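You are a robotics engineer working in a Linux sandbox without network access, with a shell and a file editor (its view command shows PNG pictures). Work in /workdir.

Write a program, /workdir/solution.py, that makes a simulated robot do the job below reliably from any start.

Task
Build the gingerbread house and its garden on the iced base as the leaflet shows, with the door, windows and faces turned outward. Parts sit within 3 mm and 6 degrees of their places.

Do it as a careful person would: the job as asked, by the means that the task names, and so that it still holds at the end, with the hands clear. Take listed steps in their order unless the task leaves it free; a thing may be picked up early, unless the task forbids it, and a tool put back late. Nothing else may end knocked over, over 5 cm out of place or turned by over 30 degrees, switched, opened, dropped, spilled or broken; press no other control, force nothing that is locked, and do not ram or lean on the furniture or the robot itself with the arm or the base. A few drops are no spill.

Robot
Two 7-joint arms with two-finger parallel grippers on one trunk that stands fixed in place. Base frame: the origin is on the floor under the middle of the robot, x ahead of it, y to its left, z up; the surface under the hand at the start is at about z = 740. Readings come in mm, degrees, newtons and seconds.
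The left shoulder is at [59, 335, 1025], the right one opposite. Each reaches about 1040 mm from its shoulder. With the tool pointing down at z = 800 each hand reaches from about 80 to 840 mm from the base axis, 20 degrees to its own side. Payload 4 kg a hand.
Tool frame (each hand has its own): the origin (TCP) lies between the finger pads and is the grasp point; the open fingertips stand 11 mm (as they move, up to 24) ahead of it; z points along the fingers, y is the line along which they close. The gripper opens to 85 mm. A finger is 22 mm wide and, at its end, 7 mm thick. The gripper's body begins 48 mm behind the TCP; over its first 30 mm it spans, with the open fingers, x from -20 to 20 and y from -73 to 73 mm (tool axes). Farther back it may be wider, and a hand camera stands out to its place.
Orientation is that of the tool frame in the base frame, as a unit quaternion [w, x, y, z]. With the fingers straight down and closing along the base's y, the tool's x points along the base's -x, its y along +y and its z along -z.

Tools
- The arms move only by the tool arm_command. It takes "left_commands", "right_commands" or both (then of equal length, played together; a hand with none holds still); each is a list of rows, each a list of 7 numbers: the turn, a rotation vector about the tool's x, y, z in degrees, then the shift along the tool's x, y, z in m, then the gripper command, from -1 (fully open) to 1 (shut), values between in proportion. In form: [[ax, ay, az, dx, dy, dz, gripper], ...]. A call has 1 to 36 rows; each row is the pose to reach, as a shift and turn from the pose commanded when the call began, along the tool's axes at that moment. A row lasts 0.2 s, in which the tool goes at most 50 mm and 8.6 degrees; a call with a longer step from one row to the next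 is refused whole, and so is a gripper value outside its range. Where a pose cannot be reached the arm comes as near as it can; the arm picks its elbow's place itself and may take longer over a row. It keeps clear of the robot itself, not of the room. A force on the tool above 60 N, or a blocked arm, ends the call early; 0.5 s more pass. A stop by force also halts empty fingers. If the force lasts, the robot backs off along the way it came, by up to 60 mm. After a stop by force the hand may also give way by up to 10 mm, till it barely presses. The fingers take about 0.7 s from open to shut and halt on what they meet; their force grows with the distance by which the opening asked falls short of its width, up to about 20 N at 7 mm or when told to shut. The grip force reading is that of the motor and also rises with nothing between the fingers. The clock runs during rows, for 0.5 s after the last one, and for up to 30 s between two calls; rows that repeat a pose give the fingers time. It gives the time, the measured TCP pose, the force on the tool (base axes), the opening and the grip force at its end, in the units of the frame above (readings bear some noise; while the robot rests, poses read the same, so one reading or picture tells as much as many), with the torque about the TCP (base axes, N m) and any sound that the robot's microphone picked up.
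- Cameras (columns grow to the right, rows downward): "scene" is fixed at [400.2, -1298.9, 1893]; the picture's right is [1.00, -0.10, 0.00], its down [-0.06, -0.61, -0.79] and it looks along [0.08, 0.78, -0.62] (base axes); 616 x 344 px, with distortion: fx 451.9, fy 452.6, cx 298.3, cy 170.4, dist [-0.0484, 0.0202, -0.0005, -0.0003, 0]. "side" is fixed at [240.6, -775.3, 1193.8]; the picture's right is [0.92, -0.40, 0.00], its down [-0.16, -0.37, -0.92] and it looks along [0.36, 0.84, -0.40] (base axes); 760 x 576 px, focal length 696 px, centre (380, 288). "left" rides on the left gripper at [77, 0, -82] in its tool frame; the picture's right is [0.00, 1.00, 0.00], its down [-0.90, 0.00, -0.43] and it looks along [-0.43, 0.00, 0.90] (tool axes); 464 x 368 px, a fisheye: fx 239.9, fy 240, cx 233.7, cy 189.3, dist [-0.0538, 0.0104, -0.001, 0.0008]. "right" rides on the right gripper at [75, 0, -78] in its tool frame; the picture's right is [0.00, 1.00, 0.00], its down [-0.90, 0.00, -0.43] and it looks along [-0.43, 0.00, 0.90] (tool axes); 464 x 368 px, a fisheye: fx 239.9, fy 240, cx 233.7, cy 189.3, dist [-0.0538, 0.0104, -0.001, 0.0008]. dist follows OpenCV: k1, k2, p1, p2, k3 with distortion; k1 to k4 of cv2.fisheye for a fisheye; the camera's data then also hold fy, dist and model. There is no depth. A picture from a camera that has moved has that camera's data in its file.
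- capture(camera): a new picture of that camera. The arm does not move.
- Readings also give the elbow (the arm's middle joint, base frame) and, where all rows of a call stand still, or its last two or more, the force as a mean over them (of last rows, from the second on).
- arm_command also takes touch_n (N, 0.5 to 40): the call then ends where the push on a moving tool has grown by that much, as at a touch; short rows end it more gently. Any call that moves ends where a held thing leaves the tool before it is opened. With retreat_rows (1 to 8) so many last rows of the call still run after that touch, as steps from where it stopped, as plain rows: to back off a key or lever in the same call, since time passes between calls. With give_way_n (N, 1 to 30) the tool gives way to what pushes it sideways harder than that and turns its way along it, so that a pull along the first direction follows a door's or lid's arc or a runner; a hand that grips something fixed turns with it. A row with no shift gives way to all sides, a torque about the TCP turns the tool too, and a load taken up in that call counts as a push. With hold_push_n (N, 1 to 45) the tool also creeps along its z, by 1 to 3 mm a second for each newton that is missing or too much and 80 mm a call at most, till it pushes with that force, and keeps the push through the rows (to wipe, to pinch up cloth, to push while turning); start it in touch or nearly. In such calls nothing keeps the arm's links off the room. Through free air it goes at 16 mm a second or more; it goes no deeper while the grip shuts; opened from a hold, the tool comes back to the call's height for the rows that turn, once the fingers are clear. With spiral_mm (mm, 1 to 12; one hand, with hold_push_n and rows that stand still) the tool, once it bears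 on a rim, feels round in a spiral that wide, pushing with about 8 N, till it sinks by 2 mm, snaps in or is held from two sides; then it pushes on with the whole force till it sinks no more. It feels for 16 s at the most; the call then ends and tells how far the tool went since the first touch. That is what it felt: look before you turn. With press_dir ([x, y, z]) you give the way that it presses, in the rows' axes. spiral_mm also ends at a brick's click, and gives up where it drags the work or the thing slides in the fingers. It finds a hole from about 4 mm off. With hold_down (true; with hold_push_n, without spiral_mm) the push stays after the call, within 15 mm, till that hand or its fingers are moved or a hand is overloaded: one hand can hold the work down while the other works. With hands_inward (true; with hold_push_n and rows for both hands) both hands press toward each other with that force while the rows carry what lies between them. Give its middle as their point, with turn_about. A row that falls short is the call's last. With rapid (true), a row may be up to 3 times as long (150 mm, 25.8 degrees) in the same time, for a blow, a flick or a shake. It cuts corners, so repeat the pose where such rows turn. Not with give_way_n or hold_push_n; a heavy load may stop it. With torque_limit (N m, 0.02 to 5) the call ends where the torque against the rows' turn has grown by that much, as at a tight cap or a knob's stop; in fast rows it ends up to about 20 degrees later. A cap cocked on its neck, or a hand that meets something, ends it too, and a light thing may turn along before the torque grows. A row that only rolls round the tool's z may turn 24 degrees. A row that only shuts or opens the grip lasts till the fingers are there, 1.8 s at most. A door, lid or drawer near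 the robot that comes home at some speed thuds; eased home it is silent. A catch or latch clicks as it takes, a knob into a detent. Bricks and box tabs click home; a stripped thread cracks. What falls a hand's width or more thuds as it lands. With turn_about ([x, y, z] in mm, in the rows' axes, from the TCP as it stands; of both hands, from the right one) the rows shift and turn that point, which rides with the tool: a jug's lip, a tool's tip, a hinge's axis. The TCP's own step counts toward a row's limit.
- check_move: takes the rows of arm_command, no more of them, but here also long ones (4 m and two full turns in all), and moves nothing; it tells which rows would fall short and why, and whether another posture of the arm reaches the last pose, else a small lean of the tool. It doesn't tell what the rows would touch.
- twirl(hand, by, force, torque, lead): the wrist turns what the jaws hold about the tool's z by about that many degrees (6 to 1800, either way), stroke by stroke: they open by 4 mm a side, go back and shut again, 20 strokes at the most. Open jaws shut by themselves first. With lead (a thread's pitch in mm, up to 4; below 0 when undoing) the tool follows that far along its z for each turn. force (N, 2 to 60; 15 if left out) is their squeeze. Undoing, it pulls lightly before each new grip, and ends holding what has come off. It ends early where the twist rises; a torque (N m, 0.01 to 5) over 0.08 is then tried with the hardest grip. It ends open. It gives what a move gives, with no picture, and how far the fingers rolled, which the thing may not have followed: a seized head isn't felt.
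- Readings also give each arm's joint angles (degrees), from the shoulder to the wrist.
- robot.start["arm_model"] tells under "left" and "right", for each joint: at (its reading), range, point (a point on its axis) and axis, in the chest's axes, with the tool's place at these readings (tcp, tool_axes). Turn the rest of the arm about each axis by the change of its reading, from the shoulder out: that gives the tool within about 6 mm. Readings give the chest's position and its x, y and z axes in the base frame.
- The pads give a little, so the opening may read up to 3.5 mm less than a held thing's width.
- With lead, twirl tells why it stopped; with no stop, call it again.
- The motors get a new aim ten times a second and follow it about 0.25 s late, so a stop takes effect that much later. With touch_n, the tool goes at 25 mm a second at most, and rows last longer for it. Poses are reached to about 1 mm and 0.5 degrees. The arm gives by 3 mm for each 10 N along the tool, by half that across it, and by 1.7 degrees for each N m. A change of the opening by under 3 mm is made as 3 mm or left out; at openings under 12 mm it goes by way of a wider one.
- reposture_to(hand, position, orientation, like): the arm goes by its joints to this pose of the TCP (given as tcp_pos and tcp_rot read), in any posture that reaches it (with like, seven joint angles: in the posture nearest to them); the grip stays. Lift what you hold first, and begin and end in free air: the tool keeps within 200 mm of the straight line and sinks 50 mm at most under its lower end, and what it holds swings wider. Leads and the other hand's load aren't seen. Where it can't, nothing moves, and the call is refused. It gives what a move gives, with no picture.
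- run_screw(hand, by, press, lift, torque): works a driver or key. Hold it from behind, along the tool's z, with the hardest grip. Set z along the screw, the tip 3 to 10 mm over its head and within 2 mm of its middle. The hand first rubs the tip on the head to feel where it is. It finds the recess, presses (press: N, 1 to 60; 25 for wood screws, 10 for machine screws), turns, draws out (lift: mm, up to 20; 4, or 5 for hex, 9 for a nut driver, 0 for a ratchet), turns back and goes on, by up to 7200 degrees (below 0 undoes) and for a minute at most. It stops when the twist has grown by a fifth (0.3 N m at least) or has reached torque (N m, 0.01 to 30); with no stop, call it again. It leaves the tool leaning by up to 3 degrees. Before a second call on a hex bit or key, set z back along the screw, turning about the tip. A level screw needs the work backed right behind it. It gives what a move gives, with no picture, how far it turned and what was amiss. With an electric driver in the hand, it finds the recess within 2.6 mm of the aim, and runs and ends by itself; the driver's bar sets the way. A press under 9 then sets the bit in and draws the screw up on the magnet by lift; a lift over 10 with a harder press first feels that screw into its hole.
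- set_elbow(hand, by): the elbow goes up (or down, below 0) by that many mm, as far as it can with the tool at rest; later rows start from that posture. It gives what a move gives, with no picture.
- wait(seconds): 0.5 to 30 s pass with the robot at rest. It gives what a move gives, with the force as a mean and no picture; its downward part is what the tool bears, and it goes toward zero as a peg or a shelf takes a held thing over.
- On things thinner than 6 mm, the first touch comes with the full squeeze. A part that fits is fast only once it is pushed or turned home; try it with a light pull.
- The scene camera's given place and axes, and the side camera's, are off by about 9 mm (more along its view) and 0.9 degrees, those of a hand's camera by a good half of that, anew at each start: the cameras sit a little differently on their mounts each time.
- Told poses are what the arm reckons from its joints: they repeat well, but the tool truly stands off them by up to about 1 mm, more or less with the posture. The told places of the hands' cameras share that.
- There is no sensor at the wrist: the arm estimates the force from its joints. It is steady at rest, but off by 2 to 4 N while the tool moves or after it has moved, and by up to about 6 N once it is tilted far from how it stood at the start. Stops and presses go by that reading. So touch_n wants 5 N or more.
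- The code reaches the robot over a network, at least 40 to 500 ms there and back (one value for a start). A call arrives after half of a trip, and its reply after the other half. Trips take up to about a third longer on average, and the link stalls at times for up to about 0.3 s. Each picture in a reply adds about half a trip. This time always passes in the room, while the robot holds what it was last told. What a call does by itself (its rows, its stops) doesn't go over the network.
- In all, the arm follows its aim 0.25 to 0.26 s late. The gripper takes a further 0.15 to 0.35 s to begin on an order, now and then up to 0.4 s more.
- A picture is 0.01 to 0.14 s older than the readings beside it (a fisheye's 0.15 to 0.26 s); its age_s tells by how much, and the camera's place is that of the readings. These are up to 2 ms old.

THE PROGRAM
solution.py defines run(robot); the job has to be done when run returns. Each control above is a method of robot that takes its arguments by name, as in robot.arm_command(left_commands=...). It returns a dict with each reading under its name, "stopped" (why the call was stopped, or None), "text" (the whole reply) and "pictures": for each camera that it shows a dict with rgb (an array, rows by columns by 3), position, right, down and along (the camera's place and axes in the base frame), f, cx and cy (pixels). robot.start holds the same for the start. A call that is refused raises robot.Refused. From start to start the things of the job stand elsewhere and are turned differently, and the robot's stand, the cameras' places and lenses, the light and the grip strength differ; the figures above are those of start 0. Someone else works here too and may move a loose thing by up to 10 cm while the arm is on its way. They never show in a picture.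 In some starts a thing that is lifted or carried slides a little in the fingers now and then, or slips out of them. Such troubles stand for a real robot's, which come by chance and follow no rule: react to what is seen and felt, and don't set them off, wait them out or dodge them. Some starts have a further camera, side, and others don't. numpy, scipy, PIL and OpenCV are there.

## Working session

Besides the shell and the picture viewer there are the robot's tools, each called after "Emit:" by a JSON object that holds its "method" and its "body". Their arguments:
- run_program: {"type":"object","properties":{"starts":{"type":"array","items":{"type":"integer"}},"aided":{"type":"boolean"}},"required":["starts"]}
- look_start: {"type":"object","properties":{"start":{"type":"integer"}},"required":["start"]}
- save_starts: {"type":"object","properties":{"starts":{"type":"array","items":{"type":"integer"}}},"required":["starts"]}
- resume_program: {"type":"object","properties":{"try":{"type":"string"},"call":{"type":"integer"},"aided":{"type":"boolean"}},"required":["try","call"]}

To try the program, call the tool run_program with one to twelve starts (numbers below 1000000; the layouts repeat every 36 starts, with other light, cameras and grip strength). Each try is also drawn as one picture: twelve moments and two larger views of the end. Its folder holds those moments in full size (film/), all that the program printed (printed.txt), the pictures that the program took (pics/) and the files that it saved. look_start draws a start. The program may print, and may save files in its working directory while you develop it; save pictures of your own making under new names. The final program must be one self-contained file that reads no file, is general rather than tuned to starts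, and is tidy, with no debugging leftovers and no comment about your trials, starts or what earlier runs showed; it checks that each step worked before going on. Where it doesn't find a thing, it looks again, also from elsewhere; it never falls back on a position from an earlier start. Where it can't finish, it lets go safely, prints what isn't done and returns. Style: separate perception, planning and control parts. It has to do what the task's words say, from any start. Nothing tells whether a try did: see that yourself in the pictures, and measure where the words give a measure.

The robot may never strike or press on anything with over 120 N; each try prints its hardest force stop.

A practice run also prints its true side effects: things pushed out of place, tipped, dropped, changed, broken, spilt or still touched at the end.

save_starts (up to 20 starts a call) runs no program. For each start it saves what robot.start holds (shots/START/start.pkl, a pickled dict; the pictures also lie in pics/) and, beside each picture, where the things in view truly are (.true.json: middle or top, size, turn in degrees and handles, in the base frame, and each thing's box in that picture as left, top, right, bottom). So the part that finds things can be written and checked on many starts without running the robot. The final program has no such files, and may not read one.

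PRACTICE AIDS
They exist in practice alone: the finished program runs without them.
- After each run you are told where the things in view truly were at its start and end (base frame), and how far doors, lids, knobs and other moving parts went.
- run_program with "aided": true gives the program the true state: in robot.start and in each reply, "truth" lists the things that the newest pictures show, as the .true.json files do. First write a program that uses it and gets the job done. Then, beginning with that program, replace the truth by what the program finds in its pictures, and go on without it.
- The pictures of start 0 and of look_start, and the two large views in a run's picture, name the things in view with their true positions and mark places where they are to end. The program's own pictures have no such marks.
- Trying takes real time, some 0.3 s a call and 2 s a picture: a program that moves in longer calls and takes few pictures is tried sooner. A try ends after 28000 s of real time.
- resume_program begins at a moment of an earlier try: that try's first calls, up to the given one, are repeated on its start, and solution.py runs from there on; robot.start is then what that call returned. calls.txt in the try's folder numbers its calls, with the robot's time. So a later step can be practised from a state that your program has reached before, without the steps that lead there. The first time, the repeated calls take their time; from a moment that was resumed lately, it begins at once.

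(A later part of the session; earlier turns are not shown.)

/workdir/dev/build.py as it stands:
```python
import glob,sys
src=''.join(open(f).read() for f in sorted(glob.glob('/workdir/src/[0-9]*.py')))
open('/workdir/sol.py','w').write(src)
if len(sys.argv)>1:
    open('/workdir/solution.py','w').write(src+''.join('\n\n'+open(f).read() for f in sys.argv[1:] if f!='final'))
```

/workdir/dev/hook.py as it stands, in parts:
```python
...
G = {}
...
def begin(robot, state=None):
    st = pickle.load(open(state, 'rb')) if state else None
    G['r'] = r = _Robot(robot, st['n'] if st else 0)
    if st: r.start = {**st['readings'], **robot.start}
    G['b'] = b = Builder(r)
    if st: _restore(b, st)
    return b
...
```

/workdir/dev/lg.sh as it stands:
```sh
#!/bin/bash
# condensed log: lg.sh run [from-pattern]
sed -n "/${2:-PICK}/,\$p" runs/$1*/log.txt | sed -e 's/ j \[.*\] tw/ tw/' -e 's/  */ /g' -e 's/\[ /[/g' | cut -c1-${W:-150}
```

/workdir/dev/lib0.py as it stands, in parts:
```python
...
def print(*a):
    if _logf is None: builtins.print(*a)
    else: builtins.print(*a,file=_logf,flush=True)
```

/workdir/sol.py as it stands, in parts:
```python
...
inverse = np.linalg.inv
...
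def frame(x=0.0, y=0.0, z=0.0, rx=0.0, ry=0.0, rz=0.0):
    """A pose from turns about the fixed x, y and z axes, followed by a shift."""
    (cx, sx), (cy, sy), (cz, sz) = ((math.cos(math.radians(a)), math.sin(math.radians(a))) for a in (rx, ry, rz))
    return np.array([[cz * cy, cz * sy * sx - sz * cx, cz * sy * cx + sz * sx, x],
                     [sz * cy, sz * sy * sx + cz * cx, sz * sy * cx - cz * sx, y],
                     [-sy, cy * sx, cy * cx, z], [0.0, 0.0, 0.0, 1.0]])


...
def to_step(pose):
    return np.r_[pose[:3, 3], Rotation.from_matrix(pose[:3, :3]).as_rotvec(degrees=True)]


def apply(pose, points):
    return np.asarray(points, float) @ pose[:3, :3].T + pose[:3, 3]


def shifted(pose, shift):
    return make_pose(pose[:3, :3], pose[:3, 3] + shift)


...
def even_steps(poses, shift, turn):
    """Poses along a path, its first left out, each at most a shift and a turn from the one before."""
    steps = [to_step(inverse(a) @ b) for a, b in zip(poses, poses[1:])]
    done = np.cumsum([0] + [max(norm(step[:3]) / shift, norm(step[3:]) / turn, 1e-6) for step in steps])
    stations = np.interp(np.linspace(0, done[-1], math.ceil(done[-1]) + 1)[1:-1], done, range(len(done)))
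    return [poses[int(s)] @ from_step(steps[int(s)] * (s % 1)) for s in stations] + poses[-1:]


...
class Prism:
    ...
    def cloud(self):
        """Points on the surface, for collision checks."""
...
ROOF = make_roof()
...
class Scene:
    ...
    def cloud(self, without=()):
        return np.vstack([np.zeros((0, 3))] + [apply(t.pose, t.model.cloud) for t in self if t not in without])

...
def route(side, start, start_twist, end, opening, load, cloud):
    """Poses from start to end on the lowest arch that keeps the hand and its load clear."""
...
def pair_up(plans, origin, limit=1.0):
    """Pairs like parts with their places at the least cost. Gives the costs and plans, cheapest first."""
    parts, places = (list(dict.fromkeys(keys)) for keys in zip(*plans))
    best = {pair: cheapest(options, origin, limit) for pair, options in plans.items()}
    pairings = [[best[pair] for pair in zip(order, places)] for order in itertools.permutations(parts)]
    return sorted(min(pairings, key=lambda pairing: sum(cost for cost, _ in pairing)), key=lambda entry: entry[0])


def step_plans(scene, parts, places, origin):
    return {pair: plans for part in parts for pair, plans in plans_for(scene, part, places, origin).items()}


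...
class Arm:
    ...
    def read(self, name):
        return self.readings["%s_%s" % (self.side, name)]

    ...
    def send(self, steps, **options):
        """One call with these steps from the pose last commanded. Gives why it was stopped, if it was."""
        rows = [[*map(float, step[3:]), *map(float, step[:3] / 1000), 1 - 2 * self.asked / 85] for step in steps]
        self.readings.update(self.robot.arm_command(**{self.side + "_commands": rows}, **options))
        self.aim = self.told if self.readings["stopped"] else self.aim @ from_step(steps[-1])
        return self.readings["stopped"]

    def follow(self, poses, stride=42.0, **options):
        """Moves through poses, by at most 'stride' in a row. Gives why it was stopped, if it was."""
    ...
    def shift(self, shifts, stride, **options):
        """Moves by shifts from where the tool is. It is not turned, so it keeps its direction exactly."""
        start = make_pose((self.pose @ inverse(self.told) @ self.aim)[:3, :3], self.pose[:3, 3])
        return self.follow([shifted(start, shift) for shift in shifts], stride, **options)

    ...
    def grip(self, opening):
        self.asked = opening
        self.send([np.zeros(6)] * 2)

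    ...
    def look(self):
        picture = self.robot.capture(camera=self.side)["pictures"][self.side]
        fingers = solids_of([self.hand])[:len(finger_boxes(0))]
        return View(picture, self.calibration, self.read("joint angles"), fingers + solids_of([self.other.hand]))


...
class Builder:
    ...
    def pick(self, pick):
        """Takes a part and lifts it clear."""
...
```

```bash
cd /workdir && ls runs/; for r in runs/00[1-8]*; do echo == $r; head -c 1500 $r/printed.txt; done | cut -c1-200 | head -150
```

```text
002_start1
004_start0
005_start0
006_start3
007_start3
008_start3
009_start12
009_start15
009_start2
009_start3
010_start15
010_start2
011_start3
012_start3
013_start3
014_start3
015_start14
016_start14
017_start50
017_start55
017_start57
017_start58
018_start50
018_start55
018_start57
018_start58
019_start50
== runs/002_start1
== runs/004_start0
right go [ 420 -330 1080] err [ 0.2 -0.2  0.1] 0.16 None t 1.6 []
left go [816.6 165.6 940.1] err [-200.67   23.34   61.25] 113.46 None t 4.2 []
left go [824.3  70.7 940.1] err [-208.84  118.14   60.95] 113.36 None t 5.1 []
left go [753.4 160.4 820. ] err [-137.84   28.14  180.31] 113.42 None t 6.0 []
left go [761.2  65.5 820. ] err [-145.42  124.54  180.21] 113.42 None t 6.9 []
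left go [ 450  330 1050] err [-0.2  0.9 -0.7] 0.68 None t 9.4 []
right go [ 520  -50 1050] err [-0.3  0.4 -1.7] 0.57 None t 11.4 []
right go [ 839.9 -119.1  940.1] err [0.71 0.84 1.45] 0.53 None t 16.5 []
right go [832.1 -24.2 940.1] err [-0.52 -0.36  0.95] 0.12 None t 17.8 []
right go [ 777.2 -104.   820.3] err [ 0.03  0.21 -0.5 ] 0.49 None t 19.5 []
right go [769.  -29.4 820. ] err [ 0.71 -0.26  0.51] 0.35 None t 20.8 []
right go [ 450 -100 1000] err [ 0.9 -1.4  2. ] 0.47 None t 25.9 []
== runs/005_start0
right go [ 420 -330 1080] err [ 0.2 -0.2  0.1] 0.16 None t 1.6 []
left go [895.6 171.3 985. ] err [-32.45   3.58   3.08] 1.88 None t 4.5 []
left go [903.4  76.4 985. ] err [-39.02  92.88   4.08] 1.41 None t 5.6 []
left go [826.8 165.6 872.8] err [-0.49  0.26 -1.22] 0.11 None t 7.7 []
left go [834.6  70.7 872.8] err [1.14 1.56 1.68] 0.11 None t 9.8 []
left go [ 450  330 1050] err [-0.9 -2.1 -0.6] 0.32 None t 13.7 []
right go [ 520  -50 1050] err [-0.7  0.   0.2] 0.16 None t 16.4 []
right go [ 919.  -113.4  985. ] err [-109.57   17.38   16.38] 7.06 None t 19.7 []
right go [911.2 -18.5 985. ] err [-99.9  -75.02  14.98] 6.7 None t 20.8 []
right go [ 847.1 -113.7  874.6] err [1.26 1.58 2.03] 0.69 None t 22.4 []
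right go [842.3 -24.2 872.8] err [ 0.26 -1.44 -2.32] 0.74 None t 23.8 []
right go [ 450 -100 1000] err [ 0.5 -1.4  0.5] 0.36 None t 27.3 []
== runs/006_start3
[('iced gingerbread base', {'name': 'iced gingerbread base', 'centre': [498.0, 71.0, 748.0], 'size': [300.0, 220.0, 16.0], 'yaw': 169.0, 'tilt': 0, 'foot_top_z': [740.0, 756.0]}), ('gingerbread wall',
right go [ 420 -330 1080] err [-0.6 -0.4  0.6] 0.34 None t 1.2 []
left go [550.1  71.  914. ] err [0.53 0.   0.31] 0.16 None t 2.9 []
left go [482.7 126.  787.5] err [-0.49  0.5   0.53] 0.27 None t 4.6 []
left go [632.7 126.  787.5] err [ 0.21 -0.7  -0.97] 0.28 None t 6.3 []
left go [632.7  16.  787.5] err [-0.19  0.3   1.13] 0.19 None t 8.1 []
left go [482.7  16.  787.5] err [ 0.41 -0.4  -1.47] 0.16 None t 11.0 []
left go [450 300 950] err [-1.5 -0.6  0.7] 0.34 None t 13.5 []
left go [475.  347.  800.8] err [-0.74 -0.5   0.41] 0.42 None t 15.9 []
left go [411.4 347.  811.2] err [0.58 0.   0.25] 0.47 None t 18.2 []
left go [583.  374.  863.1] err [-0.29  1.4   0.93] 0.05 None t 20.0 []
left go [649.  374.  913.3] err [-0.3  -0.5  -0.04] 0.27 None t 21.4 []
left go [709.8 374.  924.8] err [ 0.1  -0.2   0.16] 0.38 None t 23.0 []
left go [ 450  330 1050] err [-1.   0.8 -0.9] 0.26 None t 25.4 []
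right go [ 605.2 -275.   866.8] err [ 1.27 -0.6  -1.17] 0.41 None t 27.6 []
rig== runs/007_start3
right travel [ 380. -400. 1080.] err [-0.4 -0.2  0. ] 0.18 None t 3.5 tw -84 sw 6 d 489 [-59   5 -50  97   4  80  98] F [-1.0, -0.1, 1.0] w 85.2
left travel [538.  51. 880.] err [ 0.6 -0.3 -0.4] 0.28 None t 5.4 tw 134 sw 21 d 583 [ 15  45 -28  76  22  64 134] F [-0.9, -0.3, -2.3] w 85.2
  settle [-0.1  0.2  0.7]
left travel [498.  71. 860.] err [-0.1  0.  -0.5] 0.49 None t 9.4 tw 70 sw 10 d 530 [ 22  38 -14  89  11  53  81] F [-1.4, -1.2, -1.7] w 85.2
  settle [ 0.1  0.  -0.1]
left travel [478.  71. 840.] err [-0.3  0.5  0.7] 0.42 None t 13.5 tw 9 sw 1 d 466 [ 28  34  -1 104  -8  35  38] F [-0.5, -0.9, -0.1] w 85.2
  settle [ 0.  -0.1 -0.2]
left travel [458.  71. 880.] err [-0.1 -0.6  0.2] 0.23 None t 17.5 tw -54 sw -12 d 506 [ 47  33  22  96 -14  54 -20] F [0.1, -0.5, -0.7] w 85.2
  settle [-0.1  0.1  0. ]
left travel [498.  51. 850.] err [ 0.4  0.5 -0.1] 0.22 None t 21.5 tw -92 sw -17 d 539 [ 39  42  27  88 -37  62 -58] F [-0.8, -3.1, -1.5] w 85.2
  settle [-0.1  0.   0.3]
left travel [498.  41. 900.] err [-0.5 -0.5 -0.8] 0.26 None t 25.2 tw -150 sw -30 d 559 [  59   42   46   84  -32   67 -108] F [-1.9, -1.0, -1.4] w 85.2
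  settle [ 0.  -0.1 -0.1]
left travel [498.  71. 820.] err [0.6 0.3 0.3] 0.37 None t 31.1 tw -106 sw -15 d 414 [ 59  37  27 115  -2  12 -37] F [-1.4, -1.5, 0.7] w 85.2
  settle [ 0.  -0.1  0. ]
left travel [518.  71. 800.] err [-0.4  0.1  0.4] 0.53 None t 36.6 tw 29 sw 2 d 591 [38 52 -1 75 18 66 42] F [-2.3, -1.6, 1.1] w 85.2
  settle [0.2 0.3 0. ]
left t== runs/008_start3
right travel [ 400. -330. 1050.] err [ 0.5  0.2 -0.2] 0.15 None t 5.8 tw -11 sw 6 d 478 [-32   8 -36 100   5  75  25] F [-0.5, -3.2, 1.0] w 85.2
left travel [589. 374. 875.] err [ 0.4 -0.3 -0.1] 0.34 None t 9.2 tw 75 sw 5 d 555 [-9 39 -6 83  4 58 90] F [-1.9, -0.5, -1.7] w 85.2
left grip 22 22.0 0.2 11.1
left go [609. 374. 860.] err [-0.2  1.   0. ] 0.17 None t 12.1 tw 76 sw 5 d 570 [-8 43 -6 79  5 58 89] F [-2.1, -0.7, -1.6] w 22.0
left go [609. 374. 815.] err [ 0.1 -0.1  0. ] 0.17 None t 15.0 tw 74 sw 5 d 560 [-8 46 -6 82  5 52 88] F [0.2, -0.4, -0.3] w 22.0
left grip 0 0.0 22.8 16.6
left go [609. 374. 840.] err [-0.3 -0.6  0.4] 0.26 None t 18.5 tw 75 sw 4 d 566 [-8 44 -5 80  4 56 90] F [-0.4, -2.1, -0.9] w 0.0
left go [584. 374. 905.] err [-0.5  0.3 -0.9] 0.57 None t 19.7 tw 75 sw 4 d 558 [-8 36 -6 82  4 61 89] F [-1.4, -0.9, -1.4] w 0.0
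left travel [ 500.   50. 1000.] err [-0.8  0.   0.6] 0.58 None t 23.2 tw -46 sw -7 d 599 [ 40  31  13  73  -7  77 -26] F [-0.9, -0.5, -1.2] w 0.0
right travel [500.  -32.4 938.4] err [ 0.3 -4.3  4.3] 0.58 stopped in row 10 (right hand): the arm was blocked; the commanded pose is now the measured one t 30.7 tw -174 sw 94 d 503 [-38 115 -73  94 -
left travel [ 500.   50. 1000.] err [ 0.4  0.1 -0.4] 0.15 None t 36.1 tw 104 sw 14 d 597 [ 20  33 -21  73  12  77 109] F [-0.3, -1.8, -1.0] w 0.0
right travel [541.2 -21.4 938.4] err [-39.3 -15.1   6.1] 28.45 stopped in row 2 (right hand): the arm was blocked; thhead: cannot open 'runs/002_start1/printed.txt' for reading: No such file or directory
```

```bash
cd /workdir && cat > dev/m_res.py <<'E'
def main(robot):
    b = begin(robot, '/workdir/runs/018_start50/s139.pkl')
    places = b.steps[3]
    parts = [t for t in b.scene if t.model is ROOF]
    plan = pair_up(step_plans(b.scene, parts, places, b.base.pose), b.base.pose)[0][1]
    arm = b.arms[plan.pick.side]; part = plan.pick.part
    for a in b.arms.values(): a.aim = a.told
    arm.asked = 17.8
    part.parent, part.local, arm.load = arm, inverse(plan.pick.hold.tool), part
    goal = b.base.pose @ plan.goal @ plan.place.release
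    end = goal @ frame(z=24) @ inverse(part.local)
    poses = route(arm.side, arm.pose, arm.twist, end, 20, part, b.scene.cloud(without=[part]))
    for pose in even_steps([arm.pose] + poses, 42, 7.8):
        s = arm.follow([pose], 15)
        v = arm.look()
        print(pose[:3, 3].round(), arm.opening, arm.read('finger_force'), s, [(t['centre'], t['tilt']) for t in G['r'].truth if 'roof' in t['name'] and t['centre'][1] < 100])
        if s: break
E
python dev/build.py dev/hook.py dev/m_res.py && python -c "import solution"
```

```text
(no output)
```

Emit:
{"method": "resume_program", "body": {"try": "018_start50", "call": 146, "aided": true}}

```text
start 50: the program ran to its end; ended at 294 s after 22 calls; force stops 0; side effects: gb roof1 is still touched; picture: runs/020_start50/film.png
truly, at the start (base frame, mm): iced gingerbread base middle [448.0, 12.0, 748.0], turned 98.0 degrees; gingerbread wall middle [662.0, 334.0, 783.0], turned -91.0 degrees; gingerbread wall middle [710.0, 334.0, 783.0], turned -91.0 degrees; gingerbread door gable middle [758.0, 333.0, 813.0], turned -91.0 degrees; gingerbread window gable middle [805.0, 332.0, 813.0], turned -91.0 degrees; gingerbread fence middle [660.0, -315.0, 770.0], turned -83.0 degrees; gingerbread fence middle [672.0, -418.0, 770.0], turned -83.0 degrees; gingerbread man middle [722.0, -289.0, 787.0], turned -83.0 degrees; snowman cookie middle [731.0, -364.0, 781.0], turned -83.0 degrees; forked tree cookie middle [789.0, -299.0, 790.0], turned -83.0 degrees; pointed tree cookie middle [801.0, -403.0, 794.0], turned -83.0 degrees; gingerbread roof middle [467.0, 296.0, 753.0], turned 167.0 degrees; candy cane middle [721.0, -445.0, 784.0], turned -83.0 degrees; gingerbread roof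 middle [492.0, -266.0, 753.0], turned -22.0 degrees; candy cane middle [761.0, -440.0, 784.0], turned -83.0 degrees; peppermint stick middle [625.0, 54.0, 745.0], turned 138.0 degrees
truly, at the end (base frame, mm): iced gingerbread base middle [448.0, 12.0, 748.0], turned 98.0 degrees; gingerbread wall middle [425.0, -73.0, 793.0], turned 8.0 degrees; gingerbread wall middle [411.0, 26.0, 793.0], turned -172.0 degrees; gingerbread door gable middle [467.0, -16.0, 811.0], turned 99.0 degrees; gingerbread window gable middle [369.0, -31.0, 811.0], turned -82.0 degrees; gingerbread fence middle [660.0, -315.0, 770.0], turned -83.0 degrees; gingerbread fence middle [672.0, -418.0, 770.0], turned -83.0 degrees; gingerbread man middle [722.0, -289.0, 787.0], turned -83.0 degrees; snowman cookie middle [731.0, -364.0, 781.0], turned -83.0 degrees; forked tree cookie middle [789.0, -299.0, 790.0], turned -83.0 degrees; pointed tree cookie middle [801.0, -403.0, 794.0], turned -83.0 degrees; gingerbread roof middle [467.0, 296.0, 753.0], turned 167.0 degrees; candy cane middle [721.0, -445.0, 784.0], turned -83.0 degrees; gingerbread roof middle [427.0, -87.0, 872.0], turned -82.0 degrees; candy cane middle [761.0, -440.0, 784.0], turned -83.0 degrees; peppermint stick middle [625.0, 54.0, 745.0], turned 138.0 degrees
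[ 493. -267.  827.] 20.5 5.5 None [([492.0, -267.0, 808.0], 0)]
[ 491. -260.  866.] 20.5 5.2 None [([490.0, -260.0, 846.0], 1)]
[ 483. -241.  887.] 20.5 5.9 None [([482.0, -239.0, 869.0], 6)]
[ 475. -220.  887.] 20.5 5.3 None [([474.0, -216.0, 868.0], 11)]
[ 468. -200.  887.] 20.5 5.6 None [([467.0, -194.0, 869.0], 15)]
[ 461. -182.  887.] 20.5 5.5 None [([460.0, -175.0, 869.0], 20)]
[ 455. -164.  887.] 20.5 6.1 None [([453.0, -157.0, 869.0], 24)]
[ 449. -147.  887.] 20.5 6.0 None [([447.0, -138.0, 870.0], 28)]
[ 442. -131.  887.] 20.5 5.8 None [([440.0, -121.0, 871.0], 32)]
[ 436. -115.  887.] 20.5 5.8 None [([434.0, -104.0, 871.0], 36)]
[430. -98. 887.] 20.5 5.6 None [([427.0, -87.0, 872.0], 40)]
```

```bash
cd /workdir && cat > dev/m_res.py <<'E'
def main(robot):
    b = begin(robot, '/workdir/runs/018_start50/s139.pkl')
    places = b.steps[3]
    parts = [t for t in b.scene if t.model is ROOF]
    plan = pair_up(step_plans(b.scene, parts, places, b.base.pose), b.base.pose)[0][1]
    arm = b.arms[plan.pick.side]; part = plan.pick.part
    for a in b.arms.values(): a.aim = a.told
    arm.asked = 17.8
    part.parent, part.local, arm.load = arm, inverse(plan.pick.hold.tool), part
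    goal = b.base.pose @ plan.goal @ plan.place.release
    end = goal @ frame(z=24) @ inverse(part.local)
    start = arm.pose
    poses = [start] + route(arm.side, arm.pose, arm.twist, end, 20, part, b.scene.cloud(without=[part]))
    for k in range(6):
        s = arm.follow(poses[1:] if k % 2 == 0 else poses[::-1][1:], 42)
        print(k, arm.pose[:3, 3].round(), arm.opening, arm.read('finger_force'), s, G['r'].t)
        if s: break
E
python dev/build.py dev/hook.py dev/m_res.py && python -c "import solution"
```

```text
(no output)
```

Emit:
{"method": "resume_program", "body": {"try": "018_start50", "call": 146}}

```text
start 50: the program ran to its end; ended at 282 s after 3 calls; force stops 0; side effects: gb roof1 broken; picture: runs/021_start50/film.png
truly, at the start (base frame, mm): iced gingerbread base middle [448.0, 12.0, 748.0], turned 98.0 degrees; gingerbread wall middle [662.0, 334.0, 783.0], turned -91.0 degrees; gingerbread wall middle [710.0, 334.0, 783.0], turned -91.0 degrees; gingerbread door gable middle [758.0, 333.0, 813.0], turned -91.0 degrees; gingerbread window gable middle [805.0, 332.0, 813.0], turned -91.0 degrees; gingerbread fence middle [660.0, -315.0, 770.0], turned -83.0 degrees; gingerbread fence middle [672.0, -418.0, 770.0], turned -83.0 degrees; gingerbread man middle [722.0, -289.0, 787.0], turned -83.0 degrees; snowman cookie middle [731.0, -364.0, 781.0], turned -83.0 degrees; forked tree cookie middle [789.0, -299.0, 790.0], turned -83.0 degrees; pointed tree cookie middle [801.0, -403.0, 794.0], turned -83.0 degrees; gingerbread roof middle [467.0, 296.0, 753.0], turned 167.0 degrees; candy cane middle [721.0, -445.0, 784.0], turned -83.0 degrees; gingerbread roof middle [492.0, -266.0, 753.0], turned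 -22.0 degrees; candy cane middle [761.0, -440.0, 784.0], turned -83.0 degrees; peppermint stick middle [625.0, 54.0, 745.0], turned 138.0 degrees
truly, at the end (base frame, mm): iced gingerbread base middle [448.0, 12.0, 748.0], turned 98.0 degrees; gingerbread wall middle [425.0, -73.0, 793.0], turned 8.0 degrees; gingerbread wall middle [411.0, 26.0, 793.0], turned -172.0 degrees; gingerbread door gable middle [467.0, -16.0, 811.0], turned 99.0 degrees; gingerbread window gable middle [369.0, -31.0, 811.0], turned -82.0 degrees; gingerbread fence middle [660.0, -315.0, 770.0], turned -83.0 degrees; gingerbread fence middle [672.0, -418.0, 770.0], turned -83.0 degrees; gingerbread man middle [722.0, -289.0, 787.0], turned -83.0 degrees; snowman cookie middle [731.0, -364.0, 781.0], turned -83.0 degrees; forked tree cookie middle [789.0, -299.0, 790.0], turned -83.0 degrees; pointed tree cookie middle [801.0, -403.0, 794.0], turned -83.0 degrees; gingerbread roof middle [467.0, 296.0, 753.0], turned 167.0 degrees; candy cane middle [721.0, -445.0, 784.0], turned -83.0 degrees; gingerbread roof middle [-7906.0, 15797.0, -59987.0], turned -32.0 degrees; candy cane middle [761.0, -440.0, 784.0], turned -83.0 degrees; peppermint stick middle [625.0, 54.0, 745.0], turned 138.0 degrees
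0 [431. -99. 888.] 20.5 5.5 None 276.6
1 [ 493. -267.  788.] 20.5 5.5 None 279.9
2 [ 474. -215.  888.] 16.1 0.0 stopped in row 5 (right hand): the held thing left the tool; the commanded pose is now the measured one 281.7
```

```bash
cd /workdir && cat > dev/m_res.py <<'E'
def main(robot):
    b = begin(robot, '/workdir/runs/018_start50/s139.pkl')
    arm = b.arms['right']
    for a in b.arms.values(): a.aim = a.told
    arm.asked = 17.8
    arm.shift([(0, 0, 100)], 10)
    arm.grip(40)
    print(arm.readings['text'][-200:])
    arm.look()
E
python dev/build.py dev/hook.py dev/m_res.py && python -c "import solution"
```

```text
(no output)
```

Emit:
{"method": "resume_program", "body": {"try": "018_start50", "call": 146}}

```text
start 50: the program ran to its end; ended at 278 s after 3 calls; force stops 0; side effects: gb roof1 broken; picture: runs/022_start50/film.png
truly, at the start (base frame, mm): iced gingerbread base middle [448.0, 12.0, 748.0], turned 98.0 degrees; gingerbread wall middle [662.0, 334.0, 783.0], turned -91.0 degrees; gingerbread wall middle [710.0, 334.0, 783.0], turned -91.0 degrees; gingerbread door gable middle [758.0, 333.0, 813.0], turned -91.0 degrees; gingerbread window gable middle [805.0, 332.0, 813.0], turned -91.0 degrees; gingerbread fence middle [660.0, -315.0, 770.0], turned -83.0 degrees; gingerbread fence middle [672.0, -418.0, 770.0], turned -83.0 degrees; gingerbread man middle [722.0, -289.0, 787.0], turned -83.0 degrees; snowman cookie middle [731.0, -364.0, 781.0], turned -83.0 degrees; forked tree cookie middle [789.0, -299.0, 790.0], turned -83.0 degrees; pointed tree cookie middle [801.0, -403.0, 794.0], turned -83.0 degrees; gingerbread roof middle [467.0, 296.0, 753.0], turned 167.0 degrees; candy cane middle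 [721.0, -445.0, 784.0], turned -83.0 degrees; gingerbread roof middle [492.0, -266.0, 753.0], turned -22.0 degrees; candy cane middle [761.0, -440.0, 784.0], turned -83.0 degrees; peppermint stick middle [625.0, 54.0, 745.0], turned 138.0 degrees
truly, at the end (base frame, mm): iced gingerbread base middle [448.0, 12.0, 748.0], turned 98.0 degrees; gingerbread wall middle [425.0, -73.0, 793.0], turned 8.0 degrees; gingerbread wall middle [411.0, 26.0, 793.0], turned -172.0 degrees; gingerbread door gable middle [467.0, -16.0, 811.0], turned 99.0 degrees; gingerbread window gable middle [369.0, -31.0, 811.0], turned -82.0 degrees; gingerbread fence middle [660.0, -315.0, 770.0], turned -83.0 degrees; gingerbread fence middle [672.0, -418.0, 770.0], turned -83.0 degrees; gingerbread man middle [722.0, -289.0, 787.0], turned -83.0 degrees; snowman cookie middle [731.0, -364.0, 781.0], turned -83.0 degrees; forked tree cookie middle [789.0, -299.0, 790.0], turned -83.0 degrees; pointed tree cookie middle [801.0, -403.0, 794.0], turned -83.0 degrees; gingerbread roof middle [467.0, 296.0, 753.0], turned 167.0 degrees; candy cane middle [721.0, -445.0, 784.0], turned -83.0 degrees; gingerbread roof middle [-7906.0, 15797.0, -59987.0], turned -22.0 degrees; candy cane middle [761.0, -440.0, 784.0], turned -83.0 degrees; peppermint stick middle [625.0, 54.0, 745.0], turned 138.0 degrees
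[249.8, -273.8, 1396.0]
right joints allow a turn about the tool's z of: [200.0, -260.0]
chest position: [0.1, 0.2, 1024.8]
chest axes: [[1.0, 0.0, 0.0], [0.0, 1.0, 0.0], [0.0, 0.0, 1.0]]
heard: crash
```

```bash
cd /workdir && python -c "
from PIL import Image
ims=[Image.open('runs/%s/film.png'%r) for r in ('021_start50','022_start50')]
w,h=ims[0].size
o=Image.new('RGB',(1280,800))
for k,i in enumerate(ims): o.paste(i.crop((0,600,1280,1000)),(0,400*k))
o.save('v/a.png')"
```

```text
(no output)
```

View /workdir/v/a.png

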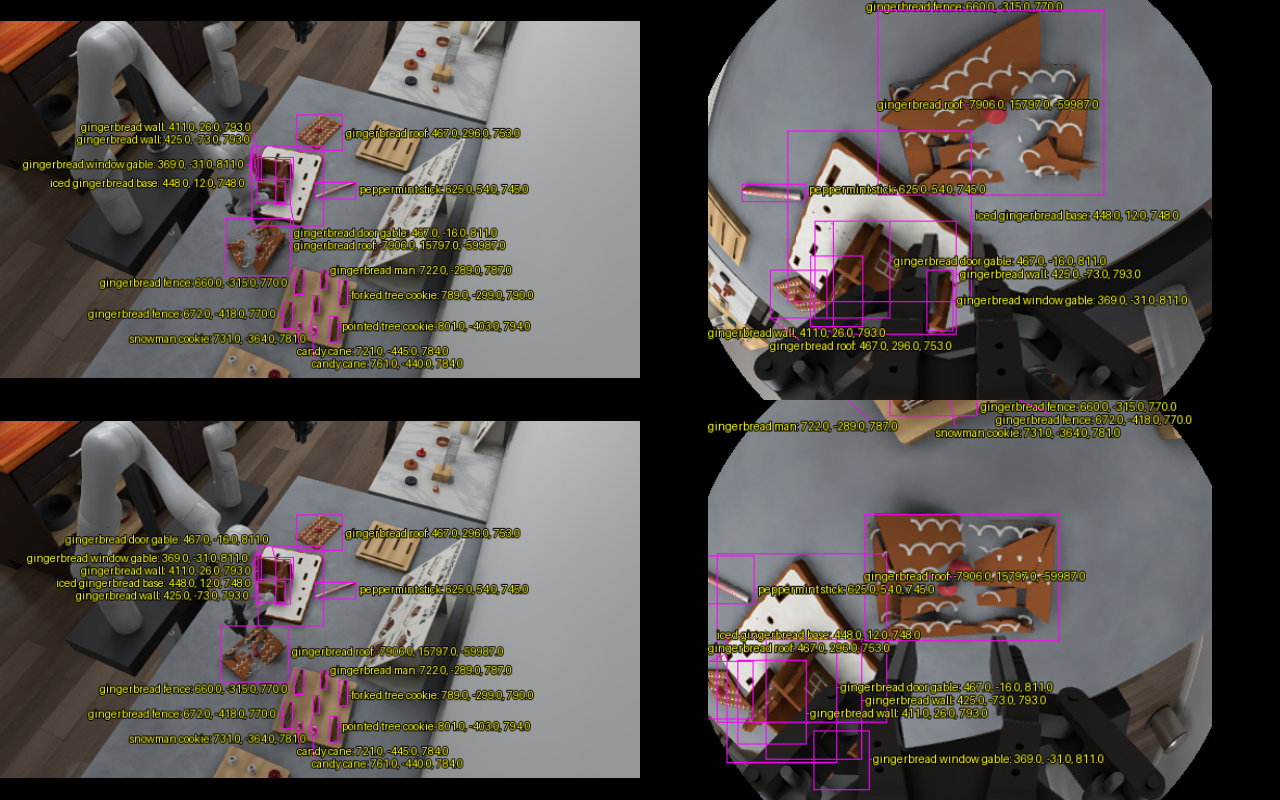

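```bash
cd /workdir && cat > dev/m_res.py <<'E'
def main(robot):
    b = begin(robot, '/workdir/runs/018_start50/s139.pkl')
    arm = b.arms['right']
    for a in b.arms.values(): a.aim = a.told
    arm.asked = 35
    start = arm.pose
    for turn, dz in [(0, 0), (10, 0), (20, 0), (30, 0), (45, 0), (60, 0), (90, 0), (0, 2), (0, 5), (0, 8)]:
        arm.follow([start @ frame(z=-dz, rz=turn)], 10)
        out = []
        for ask in (19.0, 18.5):
            arm.grip(ask); out.append((arm.opening, arm.read('finger_force'))); arm.grip(26)
        print(turn, dz, out)
    arm.follow([start], 10)
    for ask in (20, 19.5, 19, 18.5, 18, 17.5, 17, 16.5, 16, 15.5, 15, 14.5, 14):
        arm.grip(ask); print(ask, arm.opening, arm.read('finger_force'), arm.readings['stopped'])
        if 'crash' in arm.readings['text']: break
        arm.grip(26)
E
python dev/build.py dev/hook.py dev/m_res.py && python -c "import solution"; grep -h -A8 "PICK.*roof" runs/01[3-7]*/log.txt | grep "PICK\|grip" | cut -c1-110
```

```text
PICK second roof right call 86 cost 0.2 lean 0 hold [  0.    -0.    32.18   0.    -0.   180.  ] cpu 20
  grip 92 right 17.5 20.4 12.3
PICK first roof left call 101 cost 0.6 lean 0 hold [ -1.47  -2.55  34.12   7.33 -12.69  59.69] cpu 22
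  grip 107 left 17.5 19.7 7.2
PICK first roof left call 86 cost 1.0 lean 0 hold [ -1.48  -2.56  34.16   7.33 -12.69  59.69] cpu 25
  grip 91 left 17.8 19.5 5.1
PICK second roof right call 100 cost 1.2 lean 0 hold [  0.     2.95  34.16 -10.99 -10.99 -89.51] cpu 27
  grip 107 right 17.8 19.5 4.6
PICK second roof right call 86 cost 1.1 lean 0 hold [ -2.95   0.    34.16 -21.94   0.   178.66] cpu 24
  grip 93 right 17.8 19.9 3.8
PICK first roof left call 102 cost 1.3 lean 0 hold [ -5.55   0.    34.57 -42.02   0.   175.03] cpu 25
  grip 108 left 17.8 19.3 4.1
PICK first roof left call 89 cost 0.8 lean 0 hold [   0.      0.     32.21   -0.     -0.   -120.  ] cpu 25
  grip 94 left 17.8 19.9 8.1
PICK second roof right call 103 cost 2.0 lean 0 hold [ -0.    -7.85  33.62  31.3  -31.3   85.99] cpu 26
  grip 109 right 17.8 19.6 4.4
```

Emit:
{"method": "resume_program", "body": {"try": "018_start50", "call": 144}}

```text
start 50: the program ran to its end; ended at 384 s after 72 calls; force stops 0; side effects: gb roof1 broken; bit~0/0 is still touched; picture: runs/023_start50/film.png
truly, at the start (base frame, mm): iced gingerbread base middle [448.0, 12.0, 748.0], turned 98.0 degrees; gingerbread wall middle [662.0, 334.0, 783.0], turned -91.0 degrees; gingerbread wall middle [710.0, 334.0, 783.0], turned -91.0 degrees; gingerbread door gable middle [758.0, 333.0, 813.0], turned -91.0 degrees; gingerbread window gable middle [805.0, 332.0, 813.0], turned -91.0 degrees; gingerbread fence middle [660.0, -315.0, 770.0], turned -83.0 degrees; gingerbread fence middle [672.0, -418.0, 770.0], turned -83.0 degrees; gingerbread man middle [722.0, -289.0, 787.0], turned -83.0 degrees; snowman cookie middle [731.0, -364.0, 781.0], turned -83.0 degrees; forked tree cookie middle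 [789.0, -299.0, 790.0], turned -83.0 degrees; pointed tree cookie middle [801.0, -403.0, 794.0], turned -83.0 degrees; gingerbread roof middle [467.0, 296.0, 753.0], turned 167.0 degrees; candy cane middle [721.0, -445.0, 784.0], turned -83.0 degrees; gingerbread roof middle [492.0, -266.0, 753.0], turned -22.0 degrees; candy cane middle [761.0, -440.0, 784.0], turned -83.0 degrees; peppermint stick middle [625.0, 54.0, 745.0], turned 138.0 degrees
truly, at the end (base frame, mm): iced gingerbread base middle [448.0, 12.0, 748.0], turned 98.0 degrees; gingerbread wall middle [425.0, -73.0, 793.0], turned 8.0 degrees; gingerbread wall middle [411.0, 26.0, 793.0], turned -172.0 degrees; gingerbread door gable middle [467.0, -16.0, 811.0], turned 99.0 degrees; gingerbread window gable middle [369.0, -31.0, 811.0], turned -82.0 degrees; gingerbread fence middle [660.0, -315.0, 770.0], turned -83.0 degrees; gingerbread fence middle [672.0, -418.0, 770.0], turned -83.0 degrees; gingerbread man middle [722.0, -289.0, 787.0], turned -83.0 degrees; snowman cookie middle [731.0, -364.0, 781.0], turned -83.0 degrees; forked tree cookie middle [789.0, -299.0, 790.0], turned -83.0 degrees; pointed tree cookie middle [801.0, -403.0, 794.0], turned -83.0 degrees; gingerbread roof middle [467.0, 296.0, 753.0], turned 167.0 degrees; candy cane middle [721.0, -445.0, 784.0], turned -83.0 degrees; gingerbread roof middle [-7906.0, 15797.0, -59987.0], turned -22.0 degrees; candy cane middle [761.0, -440.0, 784.0], turned -83.0 degrees; peppermint stick middle [625.0, 54.0, 745.0], turned 138.0 degrees
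0 0 [(20.5, 3.1), (20.5, 5.8)]
10 0 [(20.1, 3.1), (20.1, 6.1)]
20 0 [(20.5, 3.9), (20.5, 7.2)]
30 0 [(20.1, 3.4), (20.1, 6.6)]
45 0 [(20.1, 3.4), (20.1, 6.2)]
60 0 [(20.5, 3.8), (20.5, 6.2)]
90 0 [(20.5, 3.1), (20.5, 5.1)]
0 2 [(20.1, 2.8), (20.1, 3.0)]
0 5 [(19.2, 1.2), (19.2, 2.8)]
0 8 [(19.2, 0.1), (18.3, 0.7)]
20 20.5 0.1 None
19.5 20.5 2.3 None
19 20.5 3.0 None
18.5 20.5 5.6 None
18 20.5 6.4 None
17.5 20.5 8.8 None
17 20.5 9.5 None
16.5 20.5 12.3 None
16 20.5 15.0 None
15.5 20.5 15.2 None
15 16.7 1.9 stopped in row 2 (right hand): the held thing left the tool; the commanded pose is now the measured one
```

```bash
cd /workdir && cat > dev/m_res.py <<'E'
def main(robot):
    b = begin(robot, '/workdir/runs/018_start50/s139.pkl')
    arm = b.arms['right']
    for a in b.arms.values(): a.aim = a.told
    arm.asked = 17.8
    start = arm.pose
    far = shifted(start, (-60, -150, 0)) @ frame(rz=30)
    for k in range(24):
        s = arm.follow([far] if k % 2 == 0 else [start], 42)
        print(k, arm.opening, arm.read('finger_force'), s, G['r'].t, 'crash' in arm.readings['text'])
        if s: break
E
python dev/build.py dev/hook.py dev/m_res.py && python -c "import solution"
```

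```text
(no output)
```

Emit:
{"method": "resume_program", "body": {"try": "018_start50", "call": 146}}

```text
start 50: the program ran to its end; ended at 317 s after 24 calls; force stops 0; side effects: gb roof1 is still touched; picture: runs/024_start50/film.png
truly, at the start (base frame, mm): iced gingerbread base middle [448.0, 12.0, 748.0], turned 98.0 degrees; gingerbread wall middle [662.0, 334.0, 783.0], turned -91.0 degrees; gingerbread wall middle [710.0, 334.0, 783.0], turned -91.0 degrees; gingerbread door gable middle [758.0, 333.0, 813.0], turned -91.0 degrees; gingerbread window gable middle [805.0, 332.0, 813.0], turned -91.0 degrees; gingerbread fence middle [660.0, -315.0, 770.0], turned -83.0 degrees; gingerbread fence middle [672.0, -418.0, 770.0], turned -83.0 degrees; gingerbread man middle [722.0, -289.0, 787.0], turned -83.0 degrees; snowman cookie middle [731.0, -364.0, 781.0], turned -83.0 degrees; forked tree cookie middle [789.0, -299.0, 790.0], turned -83.0 degrees; pointed tree cookie middle [801.0, -403.0, 794.0], turned -83.0 degrees; gingerbread roof middle [467.0, 296.0, 753.0], turned 167.0 degrees; candy cane middle [721.0, -445.0, 784.0], turned -83.0 degrees; gingerbread roof middle [492.0, -266.0, 753.0], turned -22.0 degrees; candy cane middle [761.0, -440.0, 784.0], turned -83.0 degrees; peppermint stick middle [625.0, 54.0, 745.0], turned 138.0 degrees
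truly, at the end (base frame, mm): iced gingerbread base middle [448.0, 12.0, 748.0], turned 98.0 degrees; gingerbread wall middle [425.0, -73.0, 793.0], turned 8.0 degrees; gingerbread wall middle [411.0, 26.0, 793.0], turned -172.0 degrees; gingerbread door gable middle [467.0, -16.0, 811.0], turned 99.0 degrees; gingerbread window gable middle [369.0, -31.0, 811.0], turned -82.0 degrees; gingerbread fence middle [660.0, -315.0, 770.0], turned -83.0 degrees; gingerbread fence middle [672.0, -418.0, 770.0], turned -83.0 degrees; gingerbread man middle [722.0, -289.0, 787.0], turned -83.0 degrees; snowman cookie middle [731.0, -364.0, 781.0], turned -83.0 degrees; forked tree cookie middle [789.0, -299.0, 790.0], turned -83.0 degrees; pointed tree cookie middle [801.0, -403.0, 794.0], turned -83.0 degrees; gingerbread roof middle [467.0, 296.0, 753.0], turned 167.0 degrees; candy cane middle [721.0, -445.0, 784.0], turned -83.0 degrees; gingerbread roof middle [491.0, -266.0, 768.0], turned -22.0 degrees; candy cane middle [761.0, -440.0, 784.0], turned -83.0 degrees; peppermint stick middle [625.0, 54.0, 745.0], turned 138.0 degrees
0 20.5 5.3 None 274.3 False
1 20.5 5.2 None 276.4 False
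2 20.5 5.6 None 278.3 False
3 20.5 5.3 None 280.0 False
4 20.5 5.1 None 281.9 False
5 20.5 5.9 None 283.8 False
6 20.5 6.1 None 285.7 False
7 20.5 5.5 None 287.5 False
8 20.5 5.4 None 289.3 False
9 20.5 5.6 None 291.1 False
10 20.5 5.1 None 292.8 False
11 20.5 5.3 None 294.8 False
12 20.5 5.1 None 296.6 False
13 20.5 6.0 None 298.4 False
14 20.5 5.5 None 300.3 False
15 20.5 5.1 None 302.1 False
16 20.5 5.5 None 303.9 False
17 20.5 5.4 None 305.7 False
18 20.5 5.2 None 307.5 False
19 20.5 5.6 None 309.3 False
20 20.5 5.3 None 311.2 False
21 20.5 4.9 None 313.1 False
22 20.5 5.5 None 314.9 False
23 20.5 5.4 None 316.7 False
```

```bash
cd /workdir && cat > dev/m_res.py <<'E'
def main(robot):
    b = begin(robot, '/workdir/runs/018_start50/s139.pkl')
    places = b.steps[3]
    parts = [t for t in b.scene if t.model is ROOF]
    plan = pair_up(step_plans(b.scene, parts, places, b.base.pose), b.base.pose)[0][1]
    arm = b.arms[plan.pick.side]; part = plan.pick.part
    for a in b.arms.values(): a.aim = a.told
    arm.asked = 17.8
    part.parent, part.local, arm.load = arm, inverse(plan.pick.hold.tool), part
    goal = b.base.pose @ plan.goal @ plan.place.release
    end = goal @ frame(z=24) @ inverse(part.local)
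    start = arm.pose
    poses = [start] + route(arm.side, arm.pose, arm.twist, end, 20, part, b.scene.cloud(without=[part]))
    for k in range(12):
        p = poses if k % 2 == 0 else poses[::-1]
        back = arm.told @ inverse(arm.pose)
        path = even_steps([arm.aim] + [back @ q for q in p[1:]], 16, 3.2)
        s = arm.send([to_step(inverse(arm.aim) @ q) for q in path + path[-1:]])
        arm.look()
        t = [t for t in G['r'].truth if 'roof' in t['name'] and t['centre'][1] < 100][0]
        print(k, len(path), arm.opening, arm.read('finger_force'), s, G['r'].t, apply(inverse(arm.pose), t['centre']), t['tilt'], t['yaw'])
        if s: break
E
python dev/build.py dev/hook.py dev/m_res.py && python -c "import solution"
```

```text
(no output)
```

Emit:
{"method": "resume_program", "body": {"try": "018_start50", "call": 146, "aided": true}}

```text
start 50: the program ran to its end; ended at 287 s after 4 calls; force stops 1, the hardest at 60 N; side effects: gb roof1 broken; bit~0/0 is still touched; picture: runs/025_start50/film.png
truly, at the start (base frame, mm): iced gingerbread base middle [448.0, 12.0, 748.0], turned 98.0 degrees; gingerbread wall middle [662.0, 334.0, 783.0], turned -91.0 degrees; gingerbread wall middle [710.0, 334.0, 783.0], turned -91.0 degrees; gingerbread door gable middle [758.0, 333.0, 813.0], turned -91.0 degrees; gingerbread window gable middle [805.0, 332.0, 813.0], turned -91.0 degrees; gingerbread fence middle [660.0, -315.0, 770.0], turned -83.0 degrees; gingerbread fence middle [672.0, -418.0, 770.0], turned -83.0 degrees; gingerbread man middle [722.0, -289.0, 787.0], turned -83.0 degrees; snowman cookie middle [731.0, -364.0, 781.0], turned -83.0 degrees; forked tree cookie middle [789.0, -299.0, 790.0],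 turned -83.0 degrees; pointed tree cookie middle [801.0, -403.0, 794.0], turned -83.0 degrees; gingerbread roof middle [467.0, 296.0, 753.0], turned 167.0 degrees; candy cane middle [721.0, -445.0, 784.0], turned -83.0 degrees; gingerbread roof middle [492.0, -266.0, 753.0], turned -22.0 degrees; candy cane middle [761.0, -440.0, 784.0], turned -83.0 degrees; peppermint stick middle [625.0, 54.0, 745.0], turned 138.0 degrees
truly, at the end (base frame, mm): iced gingerbread base middle [448.0, 12.0, 748.0], turned 98.0 degrees; gingerbread wall middle [425.0, -73.0, 793.0], turned 8.0 degrees; gingerbread wall middle [411.0, 26.0, 793.0], turned -172.0 degrees; gingerbread door gable middle [467.0, -16.0, 811.0], turned 99.0 degrees; gingerbread window gable middle [369.0, -31.0, 811.0], turned -82.0 degrees; gingerbread fence middle [660.0, -315.0, 770.0], turned -83.0 degrees; gingerbread fence middle [672.0, -418.0, 770.0], turned -83.0 degrees; gingerbread man middle [722.0, -289.0, 787.0], turned -83.0 degrees; snowman cookie middle [731.0, -364.0, 781.0], turned -83.0 degrees; forked tree cookie middle [789.0, -299.0, 790.0], turned -83.0 degrees; pointed tree cookie middle [801.0, -403.0, 794.0], turned -83.0 degrees; gingerbread roof middle [467.0, 296.0, 753.0], turned 167.0 degrees; candy cane middle [721.0, -445.0, 784.0], turned -83.0 degrees; gingerbread roof middle [-7906.0, 15797.0, -59987.0], turned -22.0 degrees; candy cane middle [761.0, -440.0, 784.0], turned -83.0 degrees; peppermint stick middle [625.0, 54.0, 745.0], turned 138.0 degrees
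0 26 20.5 5.5 None 279.4 [ 1.06  0.97 19.62] 40 -81.0
Traceback (most recent call last):
  File "solution.py", line 1702, in run
    try: main(robot)
         ~~~~^^^^^^^
  File "solution.py", line 1727, in main
    t = [t for t in G['r'].truth if 'roof' in t['name'] and t['centre'][1] < 100][0]
        ~~~~~~~~~~~~~~~~~~~~~~~~~~~~~~~~~~~~~~~~~~~~~~~~~~~~~~~~~~~~~~~~~~~~~~~~~^^^
IndexError: list index out of range
```

```bash
cd /workdir && cut -c1-250 runs/025_start50/log.txt | head; cat runs/025_start50/calls.txt | tail -5; grep -o "right_tcp_pos: [^|]*" runs/025_start50/log.txt
```

```text
  look v141 right t 279.4
      true held gingerbread roof off [ 1.06  0.97 -0.59] yaw -81.0 -81.0 tilt 40 39.9
   !! call 142 arm_command stopped in row 27 (right hand): the force on the tool passed its limit at 60 N (the readings are from after the stop); the commanded pose is now the measured one ['heard: crash']
      text: time_s: 286.2 | left_tcp_pos: [339.1, 429.9, 1037.7] | left_tcp_rot: [0.001, 0.805, 0.593, 0.0] | left_ft_force: [-1.5, -1.4, 2.9] | left_ft_torque: [0.12, -0.31, 0.16] | left_gripper_width: 14.9 | left_finger_force: 0.0 | left_joint angl
  look v143 right t 286.2
      true held gingerbread fence off [172.84 -17.48  -0.13] yaw -83.0 -21.8 tilt 0 0.2
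Traceback (most recent call last):
  File "solution.py", line 1702, in run
    try: main(robot)
         ~~~~^^^^^^^
146 272.5 s arm_command
147 279.4 s arm_command
148 279.7 s capture
149 286.2 s arm_command
150 286.5 s capture
right_tcp_pos: [491.5, -266.7, 788.7] 
```

```bash
cd /workdir && cat > dev/m_res.py <<'E'
def main(robot):
    b = begin(robot, '/workdir/runs/018_start50/s139.pkl')
    places = b.steps[3]
    parts = [t for t in b.scene if t.model is ROOF]
    plan = pair_up(step_plans(b.scene, parts, places, b.base.pose), b.base.pose)[0][1]
    arm = b.arms[plan.pick.side]; part = plan.pick.part
    for a in b.arms.values(): a.aim = a.told
    arm.asked = 35
    arm.shift([(0, 0, 2.0)], 3)
    arm.grip(18.4); print(arm.opening, arm.read('finger_force'))
    arm.shift([(0, 0, 30.0)], 6)
    part.parent, part.local, arm.load = arm, frame(z=2) @ inverse(plan.pick.hold.tool), part
    goal = b.base.pose @ plan.goal @ plan.place.release
    end = goal @ frame(z=24) @ inverse(part.local)
    start = arm.pose
    poses = [start] + route(arm.side, arm.pose, arm.twist, end, 20, part, b.scene.cloud(without=[part]))
    for k in range(14):
        s = arm.follow((poses if k % 2 == 0 else poses[::-1])[1:], 42)
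        arm.look()
        print(k, arm.opening, arm.read('finger_force'), s, G['r'].t, arm.pose[:3, 3], [(apply(inverse(arm.pose), t['centre']), t['tilt'], t['yaw']) for t in G['r'].truth if 'roof' in t['name'] and t['centre'][1] < 100])
        if s: break
E
python dev/build.py dev/hook.py dev/m_res.py && python -c "import solution"; W=250 dev/lg.sh 013_start3 "PICK second roof" | head -40
```

```text
(no output)
```

Emit:
{"method": "resume_program", "body": {"try": "018_start50", "call": 144, "aided": true}}

```text
start 50: the program ran to its end; ended at 307 s after 21 calls; force stops 0; side effects: gb roof1 broken; picture: runs/026_start50/film.png
truly, at the start (base frame, mm): iced gingerbread base middle [448.0, 12.0, 748.0], turned 98.0 degrees; gingerbread wall middle [662.0, 334.0, 783.0], turned -91.0 degrees; gingerbread wall middle [710.0, 334.0, 783.0], turned -91.0 degrees; gingerbread door gable middle [758.0, 333.0, 813.0], turned -91.0 degrees; gingerbread window gable middle [805.0, 332.0, 813.0], turned -91.0 degrees; gingerbread fence middle [660.0, -315.0, 770.0], turned -83.0 degrees; gingerbread fence middle [672.0, -418.0, 770.0], turned -83.0 degrees; gingerbread man middle [722.0, -289.0, 787.0], turned -83.0 degrees; snowman cookie middle [731.0, -364.0, 781.0], turned -83.0 degrees; forked tree cookie middle [789.0, -299.0, 790.0], turned -83.0 degrees; pointed tree cookie middle [801.0, -403.0, 794.0], turned -83.0 degrees; gingerbread roof middle [467.0, 296.0, 753.0], turned 167.0 degrees; candy cane middle [721.0, -445.0, 784.0], turned -83.0 degrees; gingerbread roof middle [492.0, -266.0, 753.0], turned -22.0 degrees; candy cane middle [761.0, -440.0, 784.0], turned -83.0 degrees; peppermint stick middle [625.0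, 54.0, 745.0], turned 138.0 degrees
truly, at the end (base frame, mm): iced gingerbread base middle [448.0, 12.0, 748.0], turned 98.0 degrees; gingerbread wall middle [425.0, -73.0, 793.0], turned 8.0 degrees; gingerbread wall middle [411.0, 26.0, 793.0], turned -172.0 degrees; gingerbread door gable middle [467.0, -16.0, 811.0], turned 99.0 degrees; gingerbread window gable middle [369.0, -31.0, 811.0], turned -82.0 degrees; gingerbread fence middle [660.0, -315.0, 770.0], turned -83.0 degrees; gingerbread fence middle [672.0, -418.0, 770.0], turned -83.0 degrees; gingerbread man middle [722.0, -289.0, 787.0], turned -83.0 degrees; snowman cookie middle [731.0, -364.0, 781.0], turned -83.0 degrees; forked tree cookie middle [789.0, -299.0, 790.0], turned -83.0 degrees; pointed tree cookie middle [801.0, -403.0, 794.0], turned -83.0 degrees; gingerbread roof middle [467.0, 296.0, 753.0], turned 167.0 degrees; candy cane middle [721.0, -445.0, 784.0], turned -83.0 degrees; gingerbread roof middle [-7906.0, 15795.0, -59987.0], turned -49.0 degrees; candy cane middle [761.0, -440.0, 784.0], turned -83.0 degrees; peppermint stick middle [625.0, 54.0, 745.0], turned 138.0 degrees
20.1 4.2
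0 20.1 4.2 None 278.4 [430.46 -99.61 889.24] [(array([ 0.54,  0.67, 20.69]), 40, -81.0)]
1 20.1 4.4 None 282.1 [ 492.49 -266.84  804.3 ] [(array([-1.38,  0.66, 21.3 ]), 0, -22.0)]
2 20.1 4.3 None 285.8 [ 431.16 -100.52  889.64] [(array([ 0.03,  1.2 , 21.63]), 40, -82.0)]
3 20.1 3.8 None 289.4 [ 492.29 -266.54  804.2 ] [(array([ 0.02,  0.5 , 21.2 ]), 0, -21.0)]
4 20.1 4.2 None 293.1 [ 431.36 -100.12  888.83] [(array([ 0.01,  0.48, 20.69]), 40, -81.0)]
5 20.1 4.3 None 296.7 [ 492.2  -266.54  804.2 ] [(array([-1.26, -0.03, 21.21]), 0, -22.0)]
6 20.1 4.1 None 300.4 [ 431.05 -100.02  889.03] [(array([ 0.14,  1.07, 20.85]), 40, -82.0)]
7 20.1 4.8 None 304.1 [ 492.1  -266.94  804.4 ] [(array([-0.87,  0.46, 21.41]), 0, -22.0)]
8 18.0 0.0 stopped in row 7 (right hand): the held thing left the tool; the commanded pose is now the measured one 306.8 [ 456.03 -166.17  888.95] []
```

```bash
cd /workdir && cat > dev/m_res.py <<'E'
def main(robot):
    b = begin(robot, '/workdir/runs/018_start50/s139.pkl')
    arm = b.arms['right']
    for a in b.arms.values(): a.aim = a.told
    arm.asked = 17.8
    start = arm.pose @ frame(z=-15)
    high = shifted(start, (0, 0, 90))
    arm.follow([high], 10)
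    for k in range(4):
        r = arm.robot.wait(seconds=10); print('wait', r['right_gripper_width'], r['right_finger_force'], 'crash' in r['text'])
    for name, other in (('vertical', start), ('level', shifted(high, (-60, -150, 0)) @ frame(rz=30)), ('tilt x', high @ frame(rx=35)), ('tilt y', high @ frame(ry=35))):
        for k in range(16):
            s = arm.follow([other] if k % 2 == 0 else [high], 42)
            if s: break
        print(name, k, arm.opening, arm.read('finger_force'), s, G['r'].t, 'crash' in arm.readings['text'], arm.pose[:3, 3])
        if s: break
E
python dev/build.py dev/hook.py dev/m_res.py && python -c "import solution"; grep -n "roof" runs/013_start3/log.txt | head -5;  grep -n -A12 "grip 92" runs/013_start3/log.txt | sed 's/ j \[.*\] tw/ tw/' | cut -c1-220
```

```text
22:   T gingerbread roof [421.0, 347.0, 753.0] 5.0 0 [740.0, 766.0]
23:   T gingerbread roof [371.0, -225.0, 753.0] 10.0 0 [740.0, 766.0]
34:   T gingerbread roof [421.0, 347.0, 753.0] 5.0 0 [740.0, 766.0]
35:   T gingerbread roof [362.0, -226.0, 845.0] 9.0 30 [807.0, 882.0]
40:   T gingerbread roof [421.0, 347.0, 753.0] 5.0 0 [740.0, 766.0]
```

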